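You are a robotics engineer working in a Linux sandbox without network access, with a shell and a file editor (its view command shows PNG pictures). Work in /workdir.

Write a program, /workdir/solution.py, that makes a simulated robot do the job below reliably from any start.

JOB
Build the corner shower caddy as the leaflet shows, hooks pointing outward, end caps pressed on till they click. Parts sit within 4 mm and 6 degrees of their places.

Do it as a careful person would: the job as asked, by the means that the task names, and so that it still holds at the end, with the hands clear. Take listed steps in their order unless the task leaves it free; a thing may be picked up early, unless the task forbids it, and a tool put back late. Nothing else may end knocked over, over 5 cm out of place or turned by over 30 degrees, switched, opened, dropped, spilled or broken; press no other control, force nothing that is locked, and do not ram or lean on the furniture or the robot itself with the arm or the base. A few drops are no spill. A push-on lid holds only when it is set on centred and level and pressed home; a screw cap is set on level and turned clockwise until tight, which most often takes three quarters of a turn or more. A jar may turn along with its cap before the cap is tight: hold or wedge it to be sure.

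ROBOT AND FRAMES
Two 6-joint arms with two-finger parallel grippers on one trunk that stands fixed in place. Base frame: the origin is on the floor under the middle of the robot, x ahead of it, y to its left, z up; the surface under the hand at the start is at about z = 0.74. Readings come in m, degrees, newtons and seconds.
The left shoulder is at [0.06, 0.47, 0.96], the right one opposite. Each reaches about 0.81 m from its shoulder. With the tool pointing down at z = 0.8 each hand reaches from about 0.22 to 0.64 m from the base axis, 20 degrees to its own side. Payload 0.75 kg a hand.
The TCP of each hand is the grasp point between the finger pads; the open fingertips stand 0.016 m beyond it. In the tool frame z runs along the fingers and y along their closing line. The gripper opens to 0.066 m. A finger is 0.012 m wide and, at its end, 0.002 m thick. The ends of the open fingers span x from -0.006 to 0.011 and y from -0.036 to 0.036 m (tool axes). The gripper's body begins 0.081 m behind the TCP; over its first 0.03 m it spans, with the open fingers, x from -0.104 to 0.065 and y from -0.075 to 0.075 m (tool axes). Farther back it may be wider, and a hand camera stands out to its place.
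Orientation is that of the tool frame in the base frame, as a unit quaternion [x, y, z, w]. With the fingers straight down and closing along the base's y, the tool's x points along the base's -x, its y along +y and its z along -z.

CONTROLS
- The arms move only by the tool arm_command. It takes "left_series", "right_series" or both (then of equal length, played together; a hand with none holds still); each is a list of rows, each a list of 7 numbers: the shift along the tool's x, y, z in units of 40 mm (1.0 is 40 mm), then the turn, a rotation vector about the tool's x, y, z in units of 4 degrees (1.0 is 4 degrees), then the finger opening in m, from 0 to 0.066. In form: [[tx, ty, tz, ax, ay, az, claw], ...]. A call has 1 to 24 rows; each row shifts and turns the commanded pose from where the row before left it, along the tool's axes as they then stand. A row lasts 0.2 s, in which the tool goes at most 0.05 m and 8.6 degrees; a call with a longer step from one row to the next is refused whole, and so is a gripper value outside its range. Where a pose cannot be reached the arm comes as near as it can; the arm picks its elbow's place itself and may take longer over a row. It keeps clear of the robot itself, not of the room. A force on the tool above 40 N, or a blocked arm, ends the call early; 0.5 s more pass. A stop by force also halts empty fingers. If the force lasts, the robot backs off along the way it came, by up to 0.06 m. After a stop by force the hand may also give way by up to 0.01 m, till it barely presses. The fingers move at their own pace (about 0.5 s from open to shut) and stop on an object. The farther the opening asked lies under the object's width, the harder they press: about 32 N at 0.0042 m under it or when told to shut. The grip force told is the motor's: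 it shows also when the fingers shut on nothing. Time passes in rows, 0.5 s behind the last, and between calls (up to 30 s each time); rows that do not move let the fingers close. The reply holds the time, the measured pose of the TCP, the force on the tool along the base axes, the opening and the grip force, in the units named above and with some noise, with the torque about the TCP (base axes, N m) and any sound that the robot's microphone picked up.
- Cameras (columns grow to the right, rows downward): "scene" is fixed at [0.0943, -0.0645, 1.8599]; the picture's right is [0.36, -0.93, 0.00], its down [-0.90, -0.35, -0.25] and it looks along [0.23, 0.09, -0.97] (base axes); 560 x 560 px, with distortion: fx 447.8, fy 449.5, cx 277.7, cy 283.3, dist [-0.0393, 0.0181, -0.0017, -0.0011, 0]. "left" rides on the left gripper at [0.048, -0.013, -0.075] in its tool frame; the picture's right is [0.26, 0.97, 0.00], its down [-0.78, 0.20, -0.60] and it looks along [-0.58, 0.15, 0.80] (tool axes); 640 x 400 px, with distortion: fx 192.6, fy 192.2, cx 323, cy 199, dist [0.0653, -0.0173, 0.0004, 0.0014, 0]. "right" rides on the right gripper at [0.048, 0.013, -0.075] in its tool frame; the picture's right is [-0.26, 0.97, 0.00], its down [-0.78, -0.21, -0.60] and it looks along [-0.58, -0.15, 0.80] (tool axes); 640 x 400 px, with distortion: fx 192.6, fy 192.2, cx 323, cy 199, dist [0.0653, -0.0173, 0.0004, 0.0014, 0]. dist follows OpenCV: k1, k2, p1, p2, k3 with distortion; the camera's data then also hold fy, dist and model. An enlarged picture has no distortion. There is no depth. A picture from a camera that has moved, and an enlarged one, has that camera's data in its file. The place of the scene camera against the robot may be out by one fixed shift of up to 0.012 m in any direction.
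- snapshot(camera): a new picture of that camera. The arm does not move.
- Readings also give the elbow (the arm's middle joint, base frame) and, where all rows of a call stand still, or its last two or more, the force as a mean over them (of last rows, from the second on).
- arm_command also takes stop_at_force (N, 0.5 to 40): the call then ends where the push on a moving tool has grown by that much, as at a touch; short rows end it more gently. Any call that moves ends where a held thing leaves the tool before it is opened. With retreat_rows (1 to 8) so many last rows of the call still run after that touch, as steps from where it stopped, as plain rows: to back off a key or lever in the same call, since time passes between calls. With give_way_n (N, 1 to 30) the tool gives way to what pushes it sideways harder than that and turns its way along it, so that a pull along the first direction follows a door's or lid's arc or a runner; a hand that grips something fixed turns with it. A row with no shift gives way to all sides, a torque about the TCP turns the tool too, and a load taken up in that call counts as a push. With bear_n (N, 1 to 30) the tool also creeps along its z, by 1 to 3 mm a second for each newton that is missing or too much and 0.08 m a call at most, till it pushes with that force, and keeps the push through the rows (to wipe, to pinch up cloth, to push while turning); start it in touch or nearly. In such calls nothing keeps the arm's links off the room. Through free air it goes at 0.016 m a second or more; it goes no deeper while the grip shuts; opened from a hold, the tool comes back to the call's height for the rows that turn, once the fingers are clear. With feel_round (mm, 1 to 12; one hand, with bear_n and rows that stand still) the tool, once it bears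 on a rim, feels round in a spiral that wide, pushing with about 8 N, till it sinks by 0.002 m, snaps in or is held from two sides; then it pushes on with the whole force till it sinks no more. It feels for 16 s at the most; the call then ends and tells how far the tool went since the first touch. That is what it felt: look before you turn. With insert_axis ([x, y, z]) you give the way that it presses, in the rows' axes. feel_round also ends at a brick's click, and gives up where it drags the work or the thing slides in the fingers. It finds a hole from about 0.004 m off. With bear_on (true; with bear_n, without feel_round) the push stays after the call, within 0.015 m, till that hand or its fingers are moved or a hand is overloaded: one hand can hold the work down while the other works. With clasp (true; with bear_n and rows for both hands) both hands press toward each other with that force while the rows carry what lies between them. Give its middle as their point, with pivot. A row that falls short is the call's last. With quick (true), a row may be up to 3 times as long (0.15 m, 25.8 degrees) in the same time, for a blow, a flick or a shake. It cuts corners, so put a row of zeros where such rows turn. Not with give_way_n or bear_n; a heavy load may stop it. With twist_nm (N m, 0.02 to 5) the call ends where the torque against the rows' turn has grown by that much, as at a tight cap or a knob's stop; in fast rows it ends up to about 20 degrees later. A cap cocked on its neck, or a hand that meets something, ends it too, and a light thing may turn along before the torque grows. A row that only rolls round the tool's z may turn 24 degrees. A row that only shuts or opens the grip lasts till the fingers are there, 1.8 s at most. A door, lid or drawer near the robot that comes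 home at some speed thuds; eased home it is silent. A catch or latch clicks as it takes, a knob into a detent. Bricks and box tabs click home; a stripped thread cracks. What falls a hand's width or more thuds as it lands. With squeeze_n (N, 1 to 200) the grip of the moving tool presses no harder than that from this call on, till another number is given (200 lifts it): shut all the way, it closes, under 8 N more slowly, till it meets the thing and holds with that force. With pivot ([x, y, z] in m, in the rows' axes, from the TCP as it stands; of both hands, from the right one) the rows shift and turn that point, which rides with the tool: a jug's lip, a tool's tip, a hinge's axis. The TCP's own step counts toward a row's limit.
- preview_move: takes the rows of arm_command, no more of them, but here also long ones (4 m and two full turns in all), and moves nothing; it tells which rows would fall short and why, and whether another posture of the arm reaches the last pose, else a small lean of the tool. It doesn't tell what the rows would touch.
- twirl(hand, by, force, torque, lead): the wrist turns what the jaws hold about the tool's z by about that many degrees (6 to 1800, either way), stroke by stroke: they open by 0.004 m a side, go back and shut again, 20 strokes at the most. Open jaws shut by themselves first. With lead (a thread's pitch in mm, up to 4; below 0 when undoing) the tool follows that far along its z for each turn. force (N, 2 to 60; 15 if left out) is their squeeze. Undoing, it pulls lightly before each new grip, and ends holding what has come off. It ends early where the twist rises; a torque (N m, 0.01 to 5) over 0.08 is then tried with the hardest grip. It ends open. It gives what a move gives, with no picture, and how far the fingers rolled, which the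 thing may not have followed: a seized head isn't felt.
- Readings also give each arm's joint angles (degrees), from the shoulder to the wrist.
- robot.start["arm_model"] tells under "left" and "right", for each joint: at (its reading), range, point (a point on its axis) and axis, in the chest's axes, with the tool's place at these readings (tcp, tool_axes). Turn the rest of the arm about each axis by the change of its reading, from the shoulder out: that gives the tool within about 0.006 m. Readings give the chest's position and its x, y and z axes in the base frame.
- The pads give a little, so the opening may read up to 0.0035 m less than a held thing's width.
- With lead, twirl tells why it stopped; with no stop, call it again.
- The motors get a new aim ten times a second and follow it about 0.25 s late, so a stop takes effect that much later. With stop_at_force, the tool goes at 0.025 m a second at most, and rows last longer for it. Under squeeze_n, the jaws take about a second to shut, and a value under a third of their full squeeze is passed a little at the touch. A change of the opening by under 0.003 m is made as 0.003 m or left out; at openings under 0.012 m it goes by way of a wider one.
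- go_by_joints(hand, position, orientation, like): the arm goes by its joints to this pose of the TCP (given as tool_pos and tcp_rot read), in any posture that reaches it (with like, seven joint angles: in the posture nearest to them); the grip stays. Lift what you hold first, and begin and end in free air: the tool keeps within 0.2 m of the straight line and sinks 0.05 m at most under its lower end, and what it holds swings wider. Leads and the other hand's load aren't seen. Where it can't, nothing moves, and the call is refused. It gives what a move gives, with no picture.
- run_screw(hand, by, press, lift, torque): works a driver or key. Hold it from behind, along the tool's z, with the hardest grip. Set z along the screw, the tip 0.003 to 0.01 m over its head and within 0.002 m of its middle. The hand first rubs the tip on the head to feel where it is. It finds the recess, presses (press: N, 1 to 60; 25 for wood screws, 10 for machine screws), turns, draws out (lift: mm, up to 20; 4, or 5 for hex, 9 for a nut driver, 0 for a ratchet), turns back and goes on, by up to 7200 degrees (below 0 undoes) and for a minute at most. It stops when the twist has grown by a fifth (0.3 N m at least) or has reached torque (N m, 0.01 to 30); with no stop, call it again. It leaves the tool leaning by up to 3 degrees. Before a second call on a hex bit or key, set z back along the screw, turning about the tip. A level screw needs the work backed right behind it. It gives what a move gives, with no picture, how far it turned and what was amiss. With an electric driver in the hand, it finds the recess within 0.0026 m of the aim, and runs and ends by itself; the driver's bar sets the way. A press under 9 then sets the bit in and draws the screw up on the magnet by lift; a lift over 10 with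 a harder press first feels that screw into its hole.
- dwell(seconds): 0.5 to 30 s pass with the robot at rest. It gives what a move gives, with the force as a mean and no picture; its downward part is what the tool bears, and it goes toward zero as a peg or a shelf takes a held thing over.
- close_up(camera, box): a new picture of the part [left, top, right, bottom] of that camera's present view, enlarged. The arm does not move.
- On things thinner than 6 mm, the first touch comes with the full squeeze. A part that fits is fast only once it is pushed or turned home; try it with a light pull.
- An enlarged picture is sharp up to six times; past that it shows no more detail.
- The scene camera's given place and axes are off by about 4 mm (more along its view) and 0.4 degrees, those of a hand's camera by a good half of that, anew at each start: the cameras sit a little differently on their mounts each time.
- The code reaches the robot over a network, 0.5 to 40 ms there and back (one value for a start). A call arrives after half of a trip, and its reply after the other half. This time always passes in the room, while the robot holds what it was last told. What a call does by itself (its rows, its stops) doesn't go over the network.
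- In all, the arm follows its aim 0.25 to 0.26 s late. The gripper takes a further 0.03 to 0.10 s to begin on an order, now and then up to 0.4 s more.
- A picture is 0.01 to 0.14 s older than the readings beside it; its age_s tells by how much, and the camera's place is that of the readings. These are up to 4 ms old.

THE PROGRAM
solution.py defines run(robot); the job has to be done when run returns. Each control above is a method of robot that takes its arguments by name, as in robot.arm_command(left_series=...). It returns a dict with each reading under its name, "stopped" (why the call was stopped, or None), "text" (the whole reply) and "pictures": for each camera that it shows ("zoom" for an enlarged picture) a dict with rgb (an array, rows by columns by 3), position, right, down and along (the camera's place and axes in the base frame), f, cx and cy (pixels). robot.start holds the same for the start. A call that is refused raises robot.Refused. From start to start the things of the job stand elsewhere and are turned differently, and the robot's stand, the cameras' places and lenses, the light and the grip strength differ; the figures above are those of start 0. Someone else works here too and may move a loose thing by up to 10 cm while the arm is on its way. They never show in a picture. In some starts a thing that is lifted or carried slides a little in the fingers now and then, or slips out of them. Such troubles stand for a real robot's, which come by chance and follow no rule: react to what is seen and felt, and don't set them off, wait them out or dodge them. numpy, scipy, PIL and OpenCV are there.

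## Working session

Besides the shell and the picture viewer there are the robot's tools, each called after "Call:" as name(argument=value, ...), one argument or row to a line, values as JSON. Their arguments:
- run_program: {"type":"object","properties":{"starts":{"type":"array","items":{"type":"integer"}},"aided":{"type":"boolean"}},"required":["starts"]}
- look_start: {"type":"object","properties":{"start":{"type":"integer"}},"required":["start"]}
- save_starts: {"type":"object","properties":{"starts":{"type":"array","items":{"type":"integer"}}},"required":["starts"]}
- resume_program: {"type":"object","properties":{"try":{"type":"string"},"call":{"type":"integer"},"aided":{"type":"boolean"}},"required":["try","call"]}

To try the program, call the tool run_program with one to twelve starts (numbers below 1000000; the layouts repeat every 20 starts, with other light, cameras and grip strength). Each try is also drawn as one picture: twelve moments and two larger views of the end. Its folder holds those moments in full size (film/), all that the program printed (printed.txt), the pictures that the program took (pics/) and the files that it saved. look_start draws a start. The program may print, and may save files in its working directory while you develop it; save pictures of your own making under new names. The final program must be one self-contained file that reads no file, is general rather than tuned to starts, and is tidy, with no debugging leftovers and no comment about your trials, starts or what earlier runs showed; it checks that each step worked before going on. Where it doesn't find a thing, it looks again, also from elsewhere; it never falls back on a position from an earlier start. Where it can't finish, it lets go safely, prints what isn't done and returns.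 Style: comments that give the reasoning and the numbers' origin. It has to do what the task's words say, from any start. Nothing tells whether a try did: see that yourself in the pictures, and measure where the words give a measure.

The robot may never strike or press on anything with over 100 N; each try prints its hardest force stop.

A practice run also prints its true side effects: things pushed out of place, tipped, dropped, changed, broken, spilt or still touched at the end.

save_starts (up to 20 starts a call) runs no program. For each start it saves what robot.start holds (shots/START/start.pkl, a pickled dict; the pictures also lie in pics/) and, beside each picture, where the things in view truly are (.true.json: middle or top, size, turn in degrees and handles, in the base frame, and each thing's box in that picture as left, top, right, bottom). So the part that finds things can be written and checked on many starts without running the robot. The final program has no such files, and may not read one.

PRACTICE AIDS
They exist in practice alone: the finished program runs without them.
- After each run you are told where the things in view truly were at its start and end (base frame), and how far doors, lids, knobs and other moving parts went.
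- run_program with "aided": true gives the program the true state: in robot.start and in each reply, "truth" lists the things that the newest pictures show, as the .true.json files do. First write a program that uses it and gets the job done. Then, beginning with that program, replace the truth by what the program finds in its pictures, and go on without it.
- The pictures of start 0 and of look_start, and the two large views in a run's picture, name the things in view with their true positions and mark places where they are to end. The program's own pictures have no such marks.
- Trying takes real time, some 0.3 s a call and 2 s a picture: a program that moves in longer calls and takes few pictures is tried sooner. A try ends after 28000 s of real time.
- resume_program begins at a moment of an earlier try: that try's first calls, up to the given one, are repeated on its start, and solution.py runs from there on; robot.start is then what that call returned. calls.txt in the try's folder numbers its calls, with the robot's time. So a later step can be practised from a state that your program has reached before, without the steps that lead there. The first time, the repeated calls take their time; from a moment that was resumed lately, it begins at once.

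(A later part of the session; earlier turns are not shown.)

View /tmp/m.jpg

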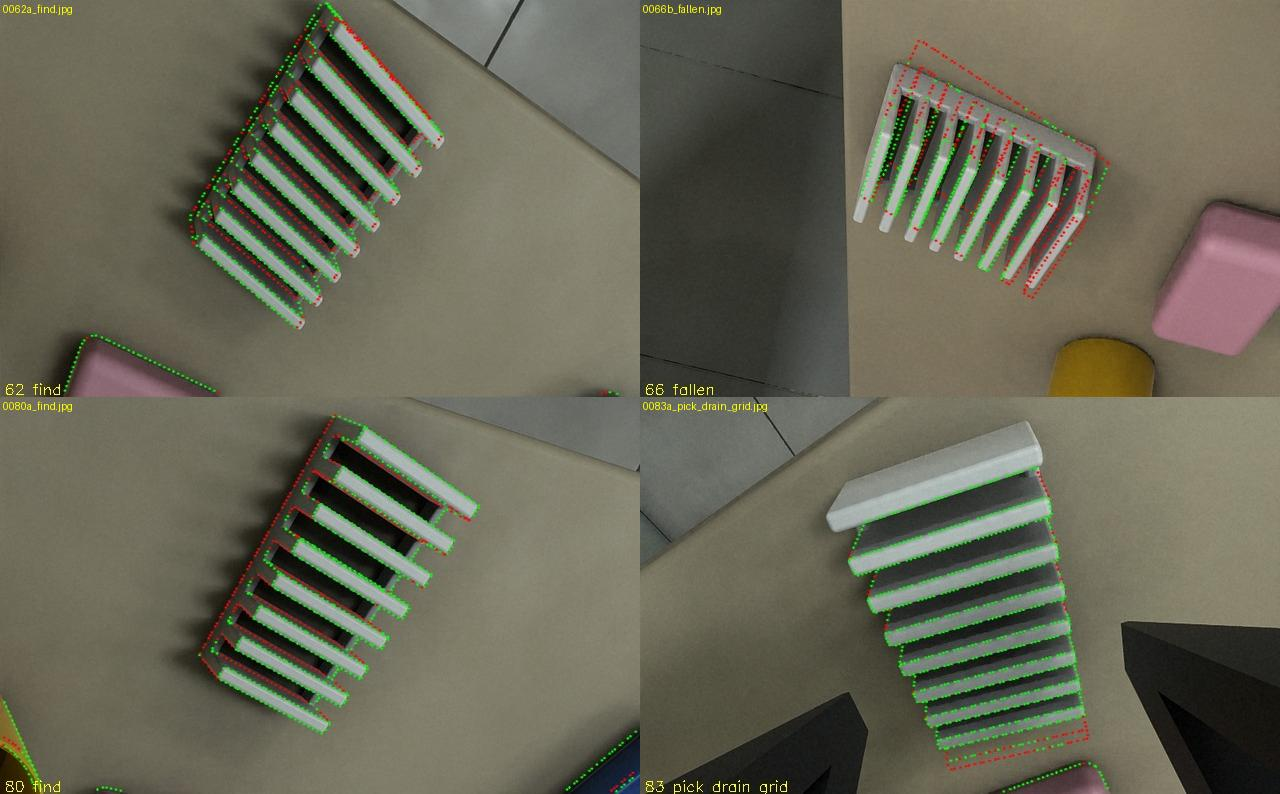

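```bash
cd /workdir && grep -n "def block" -A12 dev/s1_geom.py; grep -n "def unsnap" -A16 dev/harness.py; cat > dev/tshape.py <<'EOF'
import sys,re,pickle;sys.path.insert(0,'/workdir/dev')
from why import *
m.dev.quiet=True
def cases(pat):
    for d in sorted(glob.glob(f'/workdir/runs/{pat}')):
        L=open(d+'/log.txt').read().split('\n')
        for a,c in zip(L,L[1:]):
            g=re.match(r' *(\d+) +\d+ +look (\w+) drain grid',a);h=re.search(r'truth drain grid +\[([^]]*)\] +yaw (\S+) tilt (\S+)',c)
            if g and h:
                e=np.array(h[1].split(),float)
                if length(e)<14 and abs(e[2])<3 and abs(float(h[2]))<4 and float(h[3])<4: yield d,int(g[1]),g[2],e
def load(d,n,e):
    b,(views,t)=m.dev.unsnap(f'{d}/v/{n:04d}_look.pkl',None);return b,views
if __name__=='__main__':
    def shape(rail,h,r,w=3.85,half=22.9):
        c=np.arange(-3.5,4)*FIN_PITCH
        return [Solid(block((x-w/2,x+w/2),(-half,half),(0,25),r),WHITE) for x in c]+[Solid(block((-35,35),y,(0,h),r),WHITE) for y in ((-half,rail-half),(half-rail,half))]
    S={'old':grid_solids(),'4,8,0':shape(4,7.8,0),'3,8,0':shape(3,7.8,0),'5,8,0':shape(5,7.8,0),'4,7,0':shape(4,7,0),'4,8,.8':shape(4,8,.8,4,23),'4,8,.4':shape(4,8,.4,4,23),'4,8,0,3.6,22.7':shape(3.6,7.8,0,3.6,22.7)}
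    R={}
    for d,n,kind,e in list(cases('038*')):
        b,views=load(d,n,e)
        if length(e)>7: continue
        b.match(views,b.known(),[b.grid],enough=.72);s=b.estimate.save();row=[]
        for k,v in S.items():
            b.estimate.restore(s);b.grid.solids=v;b.grid.loosen(spread(.5,.5,.5,.5));b.estimate.fit(b.sights(views,[b.grid]),(2,1.2));row.append(b.agreement(views,[b.grid]))
        R.setdefault(kind,[]).append(row)
    print(list(S))
    for k,v in R.items(): print(k,len(v),np.mean(v,0).round(3))
EOF
OMP_NUM_THREADS=1 timeout 550 python3 dev/tshape.py
```

```text
173:def block(xs, ys, zs, radius=0.0, steps=2):
174-    """Rings of a box between the given limits, with all edges rounded."""
175-    steps = steps if radius else 0
176-    angle = np.linspace(0, np.pi / 2, steps + 1)
177-    inset, rise = radius * (1 - np.sin(angle)), radius * (1 - np.cos(angle))
178-    profile = [*zip(inset, zs[0] + rise), *zip(inset[::-1], zs[1] - rise[::-1])]
179-    return closed([level(oblong(np.ptp(xs) - 2 * d, np.ptp(ys) - 2 * d, radius - d, steps)
180-                         + [np.mean(xs), np.mean(ys)], z) for d, z in profile])
97:    def unsnap(s,path,robot):
98-        class Fake: start=pickle.load(open('/workdir/shots/0/start.pkl','rb'))
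99-        fresh=s.m.Bench(Fake)
100-        class U(pickle.Unpickler):
101-            def persistent_load(u,i): return robot if i=='robot' else fresh.things[i[0]].solids[min(i[1],len(fresh.things[i[0]].solids)-1)]
102-        bench,extra=U(open(path,'rb')).load()
103-        for a,b in zip(bench.things,fresh.things):
104-            for k,v in b.__dict__.items():
105-                if k not in a.__dict__ or k in('solids','cloud','holds','colour'): setattr(a,k,v)
106-        bench.__dict__.setdefault('table_tone',{})
107-        return bench,extra
['old', '4,8,0', '3,8,0', '5,8,0', '4,7,0', '4,8,.8', '4,8,.4', '4,8,0,3.6,22.7']
pick 17 [0.89 0.9  0.9  0.9  0.9  0.9  0.87 0.91]
hover 23 [0.9  0.89 0.89 0.89 0.89 0.93 0.9  0.9 ]
check 8 [0.94 0.94 0.94 0.94 0.94 0.97 0.94 0.95]
```

```bash
cd /workdir && cat > /tmp/e.py <<'EOF'
import sys;sys.path.insert(0,'dev');from sub import *
cut(P,'def grid_solids():','def pot_solids():','''def grid_solids():
    fins = [((x, x + 3.9), (-23, 23), (0, GRID_HEIGHT)) for x in np.arange(-35, 35, FIN_PITCH)]
    rails = [((-35, 35), (y, y + 4), (0, 8)) for y in (-23, 19)]
    return [Solid(block(*box, 0.8), WHITE) for box in fins + rails]


''')
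EOF
python3 /tmp/e.py; cat > dev/talias.py <<'EOF'
from tshape import *
import time
out=[];last=None
for d,n,kind,e in list(cases(sys.argv[1])):
    if d!=last: C={c[0]:c[3] for c in harness.calls(d)};last=d
    tr=[t for k in (n,n-1) for t in C[k].get('truth',[]) if 'grid' in t['name']]
    if not tr: continue
    mid=np.array(tr[0]['middle']);b,views=load(d,n,e);g=b.grid;t0=time.time()
    b.match(views,b.known(),[g],enough=.72);dt=time.time()-t0
    err=(mid-apply(g.T,np.array([0,0,.0125])))@g.T[:3,0]/MM/FIN_PITCH;k0=round(err)
    s=b.estimate.save();row=[]
    for k in (0,1,-1):
        b.estimate.restore(s);g.anchor=g.anchor@shift((k0+k)*FIN_PITCH);g.loosen(spread(.5,.5,.5,.5));b.estimate.fit(b.sights(views,[g]),(2.5,1.2))
        (sh,),(c,)=b.support(views,[g]);row.append((sh,c))
    out.append((d[-10:],n,kind,err-k0,np.array(row),dt))
pickle.dump(out,open('/tmp/al_%s.pkl'%sys.argv[1][:3],'wb'))
EOF
export OMP_NUM_THREADS=1; cd dev; (timeout 560 python3 talias.py '037*' > /tmp/a.txt 2>&1 &); timeout 560 python3 talias.py '038*' > /tmp/b.txt 2>&1; while pgrep -f talias.py >/dev/null; do sleep 2; done; cat /tmp/a.txt /tmp/b.txt; cat > /tmp/ev.py <<'EOF'
import pickle,numpy as np
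np.set_printoptions(precision=3,suppress=True)
O=pickle.load(open('/tmp/al_037.pkl','rb'))+pickle.load(open('/tmp/al_038.pkl','rb'));print(len(O),np.median([o[5] for o in O]))
for name,f in {'share':lambda s,c:s,'llr.5':lambda s,c:(s-.5)*c/c[0],'llr.3':lambda s,c:(s-.3)*c/c[0],'llr.65':lambda s,c:(s-.65)*c/c[0],'sqrt':lambda s,c:(s-.5)*np.sqrt(c/c[0])}.items():
    M=np.array([(lambda v:v[0]-v[1:].max())(f(*o[4].T)) for o in O]);print(name,np.sort(M)[:8],np.median(M).round(3),[(O[i][0],O[i][1],round(O[i][3],2)) for i in np.argsort(M)[:3]])
EOF
python3 /tmp/ev.py
```

```text
Traceback (most recent call last):
  File "/workdir/dev/talias.py", line 8, in <module>
    mid=np.array(tr[0]['middle']);b,views=load(d,n,e);g=b.grid;t0=time.time()
                 ~~~~~^^^^^^^^^^
KeyError: 'middle'
Traceback (most recent call last):
  File "/workdir/dev/talias.py", line 8, in <module>
    mid=np.array(tr[0]['middle']);b,views=load(d,n,e);g=b.grid;t0=time.time()
                 ~~~~~^^^^^^^^^^
KeyError: 'middle'Traceback (most recent call last):
  File "/tmp/ev.py", line 3, in <module>
    O=pickle.load(open('/tmp/al_037.pkl','rb'))+pickle.load(open('/tmp/al_038.pkl','rb'));print(len(O),np.median([o[5] for o in O]))
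                  ~~~~^^^^^^^^^^^^^^^^^^^^^^^^
FileNotFoundError: [Errno 2] No such file or directory: '/tmp/al_037.pkl'
```

```bash
cd /workdir/dev && grep -n "def compare" -A10 harness.py | cut -c1-220; python3 -c "
import harness
C=harness.calls('/workdir/runs/038_start54');print([t for t in C[83][3]['truth'] if 'grid' in t['name']])"
```

```text
81:    def compare(s,bench,things=None):
82-        m=s.m
83-        for t in things or bench.known():
84-            if t.name not in OFF or not s.truth: continue
85-            c=m.apply(t.T,np.array(OFF[t.name])*1e-3);same=[x for x in s.truth if x['name']==TRUE.get(t.name,t.name)]
86-            if not same: continue
87-            x=min(same,key=lambda x:m.length(c-x['centre']))
88-            s.note('  truth',t.name,(c-x['centre'])*1e3,'yaw',float(m.wrap(m.yaw_of(t.T)-x['yaw'],t.period or 1e-9)),'tilt',float(m.tilt_of(t.T)),x.get('tilt'))
89-    def snap(s,bench,tag,extra=None):
90-        m=s.m;solids={id(x):(i,k) for i,t in enumerate(bench.things) for k,x in enumerate(t.solids)}
91-        class P(pickle.Pickler):
[{'name': 'drain grid', 'centre': [0.337, -0.172, 0.752], 'size': [0.07, 0.046, 0.025], 'yaw': -11.0, 'tilt': 0, 'foot_top_z': [0.74, 0.765]}]
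```

```bash
cd /workdir/dev && sed -i "s/\['middle'\]/['centre']/" talias.py; export OMP_NUM_THREADS=1; (timeout 560 python3 talias.py '037*' > /tmp/a.txt 2>&1; touch /tmp/a.done) & timeout 560 python3 talias.py '038*' > /tmp/b.txt 2>&1; wait; cat /tmp/a.txt /tmp/b.txt; python3 /tmp/ev.py
```

```text
97 1.260878562927246
share [-0.124 -0.107 -0.105 -0.104 -0.103 -0.092 -0.092 -0.008] 0.094 [('37_start51', 95, np.float64(-0.46)), ('38_start51', 776, np.float64(-0.44)), ('37_start50', 684, np.float64(-0.35))]
llr.5 [-0.5   -0.455 -0.127 -0.124 -0.119 -0.112 -0.106 -0.085] 0.092 [('37_start50', 684, np.float64(-0.35)), ('37_start50', 683, np.float64(-0.39)), ('38_start51', 776, np.float64(-0.44))]
llr.3 [-0.3   -0.255 -0.137 -0.127 -0.124 -0.122 -0.115 -0.076] 0.091 [('37_start50', 684, np.float64(-0.35)), ('37_start50', 683, np.float64(-0.39)), ('38_start51', 776, np.float64(-0.44))]
llr.65 [-0.65  -0.605 -0.138 -0.124 -0.119 -0.113 -0.104 -0.099] 0.091 [('37_start50', 684, np.float64(-0.35)), ('37_start50', 683, np.float64(-0.39)), ('37_start49', 671, np.float64(0.28))]
sqrt [-0.5   -0.455 -0.124 -0.117 -0.111 -0.102 -0.099 -0.095] 0.092 [('37_start50', 684, np.float64(-0.35)), ('37_start50', 683, np.float64(-0.39)), ('37_start51', 95, np.float64(-0.46))]
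```

```bash
cd /workdir/dev && sed -i 's/^for name,f/O=[o for o in O if (abs(o[3])<.3 or "51" not in o[0]) and o[4][0,1]>150];print(len(O))\nfor name,f/; s/round(O\[i\]\[3\],2)/float(round(O[i][3],2))/' /tmp/ev.py; python3 /tmp/ev.py
```

```text
97 1.260878562927246
83
share [-0.104 -0.092  0.006  0.01   0.021  0.029  0.036  0.037] 0.095 [('7_start103', 53, 0.3), ('38_start51', 108, -0.22), ('7_start104', 667, 0.45)]
llr.5 [-0.106 -0.085  0.006  0.022  0.027  0.034  0.044  0.056] 0.093 [('38_start51', 108, -0.22), ('7_start103', 53, 0.3), ('7_start104', 667, 0.45)]
llr.3 [-0.115 -0.076  0.006  0.013  0.023  0.028  0.059  0.065] 0.093 [('38_start51', 108, -0.22), ('7_start103', 53, 0.3), ('7_start104', 667, 0.45)]
llr.65 [-0.099 -0.092  0.006  0.017  0.033  0.038  0.043  0.048] 0.093 [('38_start51', 108, -0.22), ('7_start103', 53, 0.3), ('7_start104', 667, 0.45)]
sqrt [-0.099 -0.095  0.006  0.016  0.033  0.036  0.042  0.047] 0.093 [('38_start51', 108, -0.22), ('7_start103', 53, 0.3), ('7_start104', 667, 0.45)]
```

```bash
cd /workdir && cat dev/tgrid.py | cut -c1-200; OMP_NUM_THREADS=1 timeout 560 python3 dev/tgrid.py 038 2>&1 | tail -12 | cut -c1-200
```

```text
import sys,glob,re;sys.path.insert(0,'/workdir/dev')
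import harness,numpy as np
m=harness.load()
for run in sorted(glob.glob('/workdir/runs/'+sys.argv[1]+'*')):
    L=open(run+'/log.txt').read().split('\n')
    snaps=sorted(glob.glob(run+'/v/*_step.pkl')+glob.glob(run+'/v/*_mishap.pkl'))
    for i,l in enumerate(L):
        g=re.match(r' *(\d+) .*CHECK (drain grid|soap pan|soap|brush pot) \[',l)
        if not g: continue
        n=int(g[1]);f=[s for s in snaps if int(s.split('/')[-1][:4])>=n][0]
        last=[x for x in L[:i] if ' lower ' in x][-1]
        b,F=m.dev.unsnap(f,None)
        out=[(p.things[0].name,((p.things[0].T-p.T)[:3,3]*1e3).round(1)) for p in F.places[-4:] if p.on.thing and np.linalg.norm((p.things[0].T-p.T)[:3,3])<.02]
        print(run[-7:],n,g[2],last[13:48],out)
start54 611 soap pan lower -2 [-0.13  0.4  -0.57] [2.0,  [('soap pan', array([-0.2,  0.6, -0.3]))]
start54 638 brush pot lower -2 [ 1.87  1.62 -0.54] [6.1,  [('soap pan', array([-0.1,  0.4, -0.3])), ('brush pot', array([ 1. ,  0.6, -0.7]))]
start54 667 drain grid lower 3.78 [ 0.73 -0.57  3.09] [1.7 [('soap pan', array([-0.8,  0.2, -0.3])), ('brush pot', array([ 0.7,  0.8, -0.6])), ('drain grid', array([ 1.8, -0.7,  0. ]))]
start54 688 soap lower 0.5 [-0.35 -0.2   0.87] [1.3, [('soap pan', array([-1. ,  0.1, -0.3])), ('brush pot', array([ 0.4,  1.1, -0.6])), ('drain grid', array([ 2. , -0.7, -0. ])), ('soap', array([-0.8
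start55 564 soap pan lower -2 [ 0.73  1.44 -0.62] [6.9,  [('soap pan', array([-0.2,  0.3, -0.4]))]
start55 589 brush pot lower -2 [-0.    1.24 -0.36] [1.2,  [('soap pan', array([ 0. ,  0.4, -0.4])), ('brush pot', array([ 0.2,  0.8, -0.7]))]
start55 616 drain grid lower 2.87 [ 0.77 -0.08  3.66] [0.9 [('soap pan', array([-0.2,  0.4, -0.2])), ('brush pot', array([ 0.2,  0.7, -0.6])), ('drain grid', array([ 1.7, -0.6, -0. ]))]
start55 639 soap lower 0.73 [ 0.05 -0.45  1.75] [1.1 [('soap pan', array([-0.2,  0.3, -0.2])), ('brush pot', array([ 0.2,  0.8, -0.5])), ('drain grid', array([ 1.7, -0.7, -0.1])), ('soap', array([-1. 
start56 617 soap pan lower -2 [-0.92  0.7  -0.58] [-1.3, [('soap pan', array([0. , 1.5, 0. ]))]
start56 645 brush pot lower -2 [-0.12  0.77 -0.2 ] [1.3,  [('soap pan', array([ 0.2,  1. , -0.4])), ('brush pot', array([ 0.2,  1. , -0.6]))]
start56 672 drain grid lower 1.5 [1.22 0.16 3.59] [0.7, 0. [('soap pan', array([ 0.2,  0.8, -0.3])), ('brush pot', array([ 0.3,  0.8, -0.6])), ('drain grid', array([ 1.2, -0. ,  0. ]))]
start56 697 soap lower 0.5 [0.75 0.41 0.91] [1.7, 2. [('soap pan', array([ 0.3,  0.8, -0.3])), ('brush pot', array([ 0.3,  0.9, -0.6])), ('drain grid', array([ 1.4,  0.1, -0.1])), ('soap', array([1.9,
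```

```bash
cd /workdir && sed -n 39,62p dev/harness.py | cut -c1-200; grep -h "CONFIRM drain" runs/03[2578]*/log.txt | awk '{print $6}' | sort | tr '\n' ' '
```

```text
class Replay:
    class Refused(Exception): pass
    def __init__(s,run,dev,n=0):
        s.run=run;s.calls=calls(run);s.start=with_rgb(run,s.calls[0]) if s.calls[0][0]==0 else None;s.i=[c[0] for c in s.calls].index(n);s.n=n;dev.robot=s;s.dev=dev
    def arm_command(s,**kw):
        while s.i+1<len(s.calls) and s.calls[s.i+1][1]=='arm_command': s.i+=1
        s.n=s.calls[s.i][0];return [c for c in s.calls[:s.i+1] if c[1] in('arm_command','start')][-1][3]
    def picture(s,**kw):
        s.i+=1
        while s.calls[s.i][1]=='arm_command': s.i+=1
        s.n=s.calls[s.i][0];r=with_rgb(s.run,s.calls[s.i]);s.dev.truth=r.get('truth') or s.dev.truth;return r
    snapshot=close_up=picture
OFF={'base':(0,-2,13),'hook shelf':(0,-6,10),'soap shelf':(0,-1.5,10),'hook':(0,-14.3,-11),'long leg':(0,0,62),'short leg':(0,0,47),'drip pan':(0,0,11),'soap pan':(0,0,10),'drain grid':(0,0,12.5),'soa
TRUE={'base':'caddy base','hook':'flannel hook','soap':'rose soap'}
def truth_of(st):
    D={}
    for c in('scene','left','right'):
        for t in json.load(open(f'/workdir/shots/{st%20}/pics/000_{c}.true.json'))['things']: D[tuple(t['centre'])]=t
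    return list(D.values())
def sheet(ims,out,cols):
    h=max(i.shape[0] for i in ims);w=max(i.shape[1] for i in ims);W=np.zeros((h*((len(ims)+cols-1)//cols),w*cols,3),'u1')
    for k,i in enumerate(ims): W[h*(k//cols):h*(k//cols)+i.shape[0],w*(k%cols):w*(k%cols)+i.shape[1]]=i
    cv2.imwrite(out,W[...,::-1],[cv2.IMWRITE_JPEG_QUALITY,92] if out.endswith('jpg') else [])
class Dev:
0.31 0.36 0.36 0.41 0.43 0.57 0.57 0.63 0.64 0.66 0.66 0.66 0.67 0.67 0.67 0.67 0.68 0.68 0.68 0.68 0.68 0.69 0.69 0.69 0.69 0.69 0.7 0.71 0.72 0.73 0.75 0.75 0.76 0.76 0.79 0.8 0.8 0.8 0.81 0.82 0.83 0.87 0.88 0.93 
```

```bash
cd /workdir && cat > dev/tsurvey.py <<'EOF'
import sys;sys.path.insert(0,'/workdir/dev')
from why import *
import re
class Done(Exception): pass
for d in sorted(glob.glob(f'/workdir/runs/{sys.argv[1]}')):
    got=[]
    def note(*a):
        if 'CONFIRM' in str(a[0]) and a[1]=='drain grid':
            got.append(round(a[2],2))
            if a[2]>.58: raise Done
    m.dev.quiet=True;m.dev.note=note;m.dev.snap=m.dev.show=lambda *a:0
    try:
        b=Bench(harness.Replay(d,m.dev))
        for a in b.arms: b.calibrate(a)
        b.survey()
    except Done: pass
    except Exception as e: got.append(repr(e)[:40])
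    print(d[-8:],re.findall(r'CONFIRM drain grid (\S+)',open(d+'/log.txt').read())[:2],*got,flush=True)
EOF
export OMP_NUM_THREADS=1; timeout 560 python3 dev/tsurvey.py '037*' > /tmp/a.txt 2>&1 & timeout 560 python3 dev/tsurvey.py '038*' >/tmp/b.txt 2>&1; wait; cat /tmp/a.txt /tmp/b.txt
```

```text
start103 ['0.66'] 0.7
start104 ['0.76'] KeyError('zoom')
_start47 ['0.68'] Mishap('the right arm did not get there'
_start48 ['0.72'] 0.77
_start49 ['0.41', '0.8'] KeyError('zoom')
_start50 ['0.69', '0.8'] 0.76
_start51 ['0.68'] KeyError('zoom')
start104 ['0.75'] 0.82
_start50 ['0.69', '0.81'] 0.75
_start51 ['0.69'] 0.77
_start52 ['0.64'] KeyError('zoom')
_start53 ['0.68'] 0.73
_start54 ['0.8', '0.57'] 0.87
_start55 ['0.7'] 0.75
_start56 ['0.76'] KeyError('zoom')
```

```bash
cd /workdir && python3 build.py final && cp solution.py /tmp/final.py && python3 build.py && awk 'length>120{print FILENAME":"FNR": "length}' /tmp/final.py | wc -l; awk 'length>120' /tmp/final.py; python3 - <<'EOF'
import ast,re,collections
t=open('/tmp/final.py').read();tree=ast.parse(t)
st=collections.Counter();ld=collections.Counter()
for n in ast.walk(tree):
    if isinstance(n,ast.Name): (ld if isinstance(n.ctx,ast.Load) else st)[n.id]+=1
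    elif isinstance(n,ast.Attribute): (ld if isinstance(n.ctx,ast.Load) else st)[n.attr]+=1
    elif isinstance(n,(ast.FunctionDef,ast.ClassDef)): st[n.name]+=1
    elif isinstance(n,ast.arg): st[n.arg]+=1
    elif isinstance(n,ast.alias): st[(n.asname or n.name)]+=1
print([k for k in st if not ld[k]])
EOF
sed -n 1,48p dev/s1_geom.py
```

```text
16
        """The ways it can stand or lie, upright first: on a face of its hull from which such a lean lifts its middle."""
        posts = [aimed(point + 0.02 * UP, arm.bearing(point) - swing * np.sign(arm.shoulder[1]), 48) @ shift(-10, 0, -back)
        scores = np.array([[trial(self.long_legs[0], place), trial(self.short_legs[0], place)] for place in RACK_PLACES])
             "hook": [(0, y, z, heading, 10) for y, z in ((-13.5, -21), (-14.5, -30), (-30, -29)) for heading in (90, -90)]
            for x, y, z, heading, width in grips.get(thing.name, []) for tilt in range(70, 151, 10) for roll in (0, 180)]
        return [Hold(pinch_at(-9 * np.sin(tilt * DEG), 0, thing.height - 1 - tilt / 10, 0, tilt), 3, 8, (tilt / 10) ** 2)
        """Well within the job's 4 mm and 6 degrees. A shelf that leans is cocked; a hook leans by 4 degrees of itself."""
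            moved_with_holder = thing.parent in bench.holders and bench.agreement(views, bench.group(thing.parent)) < 0.4
        spare = [more for more in (10, 13, 16) if room(obstacles, apply(arm.hand.T, finger_cloud(arm.width + more))) > 2]
        short_legs = [Place(bench.short_legs, leg, shift(z=LONG_LEG + BUSH_TOP), SPIGOT - BUSH_TOP) for leg in long_legs]
            gaps = [obstacles.query(apply(between(base.T, T, k / 4), base.cloud[::8]), distance_upper_bound=0.04)[0].min()
        gaps = [obstacles.query(apply(between(thing.T, goal, share), thing.cloud[::3]), distance_upper_bound=0.01)[0].min()
        """Slide a flat thing that is too far off, or hemmed in, to where it can be gripped. Returns whether it could."""
            if np.any(footprint(apply(goal, thing.cloud), 0) & barred) or not self.slides_freely(thing, goal, obstacles):
        stops, obstacles = [self.site.T, pose((base.T - self.site.T)[:3, 3] * [1, 0, 0]) @ self.site.T], bench.obstacles(base)
        stop = next((T for T in stops if length((T - base.T)[:2, 3]) > 0.02 and self.slides_freely(base, T, obstacles)), stops[0])
['run', '_']
from itertools import product

import cv2
import numpy as np
from scipy.spatial import ConvexHull, cKDTree
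from scipy.spatial.transform import Rotation

MM = 0.001
DEG = np.pi / 180
TABLE_Z = 0.74
UP = np.array([0.0, 0.0, 1.0])


# ---------------------------------------------------------------------------
# Poses: 4 x 4 matrices, in metres
# ---------------------------------------------------------------------------

def pose(position=(0, 0, 0), rotation=None):
    T = np.eye(4)
    T[:3, 3] = position
    if rotation is not None:
        T[:3, :3] = rotation
    return T


def shift(x=0.0, y=0.0, z=0.0):
    """A translation given in millimetres."""
    return pose(np.array([x, y, z]) * MM)


def lifted(T, millimetres):
    return shift(z=millimetres) @ T


def turn(axis, degrees):
    return pose(rotation=cv2.Rodrigues(np.eye(3)["xyz".index(axis)] * degrees * DEG)[0])


def inv(T):
    return pose(-T[:3, :3].T @ T[:3, 3], T[:3, :3].T)


def apply(T, points):
    return np.asarray(points) @ T[:3, :3].T + T[:3, 3]


def from_vector(d):
    """The pose for a shift d[:3] and a rotation vector d[3:]."""
```

```bash
cd /workdir && cat > /tmp/e.py <<'EOF'
import sys;sys.path.insert(0,'dev');from sub import *
sub(G,'''from itertools import product
''','''"""Build the corner shower caddy in the order of its leaflet.

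The parts fit to about half a millimetre, while the soft arms are several millimetres and degrees
from where they read. So everything is lined up by eye: the program knows the shape of each part and
of the fingers, and fits their edges to the pictures from the two hands. One Kalman filter holds the
poses of all parts together with the errors of the arms, the cameras and the grips.

Each part is looked at before it is gripped, over its seat, and after it is let go. Whatever is not
as expected raises a Mishap; the program then finds out how things stand and goes on from there.

Poses are in metres. Sizes, gaps and tolerances are in millimetres, angles in degrees.
"""

from itertools import product
''')
sub(W,'''        """The ways it can stand or lie, upright first: on a face of its hull from which such a lean lifts its middle."""''',
'''        """The ways it can stand or lie, upright first: on those faces from which such a lean lifts its middle."""''')
sub(W,'''def room(obstacles, points, most=25.0):
    """The gap (mm) between these points and the obstacles or the table."""
    gap = obstacles.query(points, distance_upper_bound=most * MM)[0].min()
    return min(gap / MM, (points[:, 2].min() - TABLE_Z) / MM, most)
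''','''def gap_to(obstacles, points, most):
    """The gap (mm) between these points and the obstacles, as far as it matters."""
    return min(obstacles.query(points, distance_upper_bound=most * MM)[0].min() / MM, most)


def room(obstacles, points, most=25.0):
    """The gap (mm) between these points and the obstacles or the table."""
    return min(gap_to(obstacles, points, most), (points[:, 2].min() - TABLE_Z) / MM)
''')
sub(W,'''        posts = [aimed(point + 0.02 * UP, arm.bearing(point) - swing * np.sign(arm.shoulder[1]), 48) @ shift(-10, 0, -back)
                 for back in range(300, 551, 50) for swing in (27, 0)]''','''        posts = [aimed(point + 0.02 * UP, arm.bearing(point) - swing, 48) @ shift(-10, 0, -back)
                 for back in range(300, 551, 50) for swing in (27 * np.sign(arm.shoulder[1]), 0)]''')
sub(W,'''        scores = np.array([[trial(self.long_legs[0], place), trial(self.short_legs[0], place)] for place in RACK_PLACES])''',
'''        scores = np.array([[trial(legs[0], place) for legs in (self.long_legs, self.short_legs)]
                           for place in RACK_PLACES])''')
cut(T,'''    grips = {"long leg"''','''def rough_holds''','''    grips = {"long leg": [(0, 0, 45, 0, 20)], "short leg": [(0, 0, 22, 0, 20)], "end cap": [(0, 0, 5.5, 0, 20)],
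             "brush pot": [(0, 0, 18, 0, 47)], "drain grid": [(-25, 0, 5, 0, 46)],
             # By the sides of its shank, heel or toe, or else across its crook.
             "hook": [(0, *at, heading, 10) for at in ((-13.5, -21), (-14.5, -30), (-30, -29)) for heading in (90, -90)]
             + [(x, -22.4, -27, heading, 22.5) for x, heading in ((-3, 0), (3, 180))]}
    return [Hold(aimed(np.array(at) * MM, heading, tilt) @ turn("z", roll), width, width + 12,
                 ((tilt - 80) / 25) ** 2, makeshift=True)
            for *at, heading, width in grips.get(thing.name, []) for tilt in range(70, 151, 10) for roll in (0, 180)]


''')
sub(T,'''        return [Hold(pinch_at(-9 * np.sin(tilt * DEG), 0, thing.height - 1 - tilt / 10, 0, tilt), 3, 8, (tilt / 10) ** 2)
                for tilt in range(0, 41, 5)]''','''        return [Hold(pinch_at(-9 * np.sin(tilt * DEG), 0, thing.height - 1 - tilt / 10, 0, tilt), 3, 8, tilt ** 2 / 100)
                for tilt in range(0, 41, 5)]''')
sub(T,'''A shelf that leans is cocked; a hook leans by 4 degrees of itself."""''','''A leaning shelf is cocked; a hook leans 4 degrees of itself."""''')
sub(T,'''            moved_with_holder = thing.parent in bench.holders and bench.agreement(views, bench.group(thing.parent)) < 0.4
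            if thing is not bench.other(arm).held:
                bench.lose(thing.parent if moved_with_holder else thing)''','''            holder_gone = thing.parent in bench.holders and bench.agreement(views, bench.group(thing.parent)) < 0.4
            if thing is not bench.other(arm).held:
                bench.lose(thing.parent if holder_gone else thing)''')
sub(T,'''        spare = [more for more in (10, 13, 16) if room(obstacles, apply(arm.hand.T, finger_cloud(arm.width + more))) > 2]
        opening = arm.width + max(spare, default=7)
''','''        opening = max(arm.width + more for more in (7, 10, 13, 16)
                      if more == 7 or room(obstacles, apply(arm.hand.T, finger_cloud(arm.width + more))) > 2)
''')
sub(T,'''        short_legs = [Place(bench.short_legs, leg, shift(z=LONG_LEG + BUSH_TOP), SPIGOT - BUSH_TOP) for leg in long_legs]''',
'''        short_legs = [Place(bench.short_legs, leg, shift(z=LONG_LEG + BUSH_TOP), SPIGOT - BUSH_TOP)
                      for leg in long_legs]''')
sub(T,'''            gaps = [obstacles.query(apply(between(base.T, T, k / 4), base.cloud[::8]), distance_upper_bound=0.04)[0].min()
                    for k in range(1, 5)]
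            return T[0, 3] + 1.3 * abs(T[1, 3]) + 10 * (max(0, 0.032 - gaps[-1]) + max(0, 0.02 - min(gaps)))''',
'''            gaps = [gap_to(obstacles, apply(between(base.T, T, k / 4), base.cloud[::8]), 32) for k in range(1, 5)]
            return (T[0, 3] + 1.3 * abs(T[1, 3])) / MM - 10 * (gaps[-1] + min(20, *gaps))''')
sub(T,'''    def slides_freely(self, thing, goal, obstacles):
        """Whether a thing gets to a goal along the table without closing in on anything."""
        gaps = [obstacles.query(apply(between(thing.T, goal, share), thing.cloud[::3]), distance_upper_bound=0.01)[0].min()
                for share in np.linspace(0, 1, 12)]
        return min(gaps) > min(gaps[0], 0.008) - 0.002

    def nudge(self, thing):
        """Slide a flat thing that is too far off, or hemmed in, to where it can be gripped. Returns whether it could."""
''','''    def nudge(self, thing):
        """Slide a flat thing that is too far off or hemmed in to where it can be gripped. Returns whether it could."""
''')
sub(T,'''def overlap(thing, T):''','''def slides_freely(thing, goal, obstacles):
    """Whether a thing gets to a goal along the table without closing in on anything."""
    gaps = [gap_to(obstacles, apply(between(thing.T, goal, k / 11), thing.cloud[::3]), 8) for k in range(12)]
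    return min(gaps) > gaps[0] - 2


def overlap(thing, T):''')
sub(T,'''            gap = obstacles.query(apply(move @ thing.T, thing.cloud[::8]), distance_upper_bound=0.05)[0].min()
''','''            gap = gap_to(obstacles, apply(move @ thing.T, thing.cloud[::8]), 50) * MM
''')
sub(T,'''2 * min(gap, 0.05)''','''2 * gap''')
sub(T,'''not self.slides_freely(thing, goal''','''not slides_freely(thing, goal''')
sub(T,'''        stops, obstacles = [self.site.T, pose((base.T - self.site.T)[:3, 3] * [1, 0, 0]) @ self.site.T], bench.obstacles(base)
        stop = next((T for T in stops if length((T - base.T)[:2, 3]) > 0.02 and self.slides_freely(base, T, obstacles)), stops[0])
''','''        behind, obstacles = pose(((base.T - self.site.T)[0, 3], 0, 0)) @ self.site.T, bench.obstacles(base)
        stop = next((T for T in (self.site.T, behind)
                     if length((T - base.T)[:2, 3]) > 0.02 and slides_freely(base, T, obstacles)), self.site.T)
''')
EOF
python3 /tmp/e.py; python3 build.py final && cp solution.py /tmp/final.py && python3 build.py && awk 'length>120' /tmp/final.py; export OMP_NUM_THREADS=1; timeout 300 python3 dev/mock.py 4 | tail -1 & timeout 300 python3 dev/tmove.py 3 038_start52 038_start53 | cut -c1-400; wait; rm -rf runs/037*/pics runs/033* runs/034*
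```

```text
4 [] The caddy is built. calls 403 aside 4 room 20.0 t 49
038_start52 {'A soap': '0+0/3', 'A drain grid': '0+0/3', 'A soap pan': '0+0/3', 'A drip pan': '0+0/3', 'B base': '0+0/3', 'F drip pan': '0+0/3', 'F hook shelf': '0+0/3', 'F soap shelf': '0+2/3', 'F end cap': '0+0/9', 'F soap pan': '0+0/3', 'F brush pot': '0+0/3', 'F drain grid': '0+0/3', 'F soap': '0+0/3'}
038_start53 {'A soap': '0+0/3', 'A drain grid': '0+0/3', 'A soap pan': '0+0/3', 'A drip pan': '0+0/3', 'B base': '0+0/3', 'F drip pan': '0+0/3', 'F hook shelf': '0+2/3', 'F soap shelf': '0+0/3', 'F end cap': '0+0/9', 'F soap pan': '0+0/3', 'F brush pot': '0+0/3', 'F drain grid': '0+0/3', 'F soap': '0+0/3'}
```

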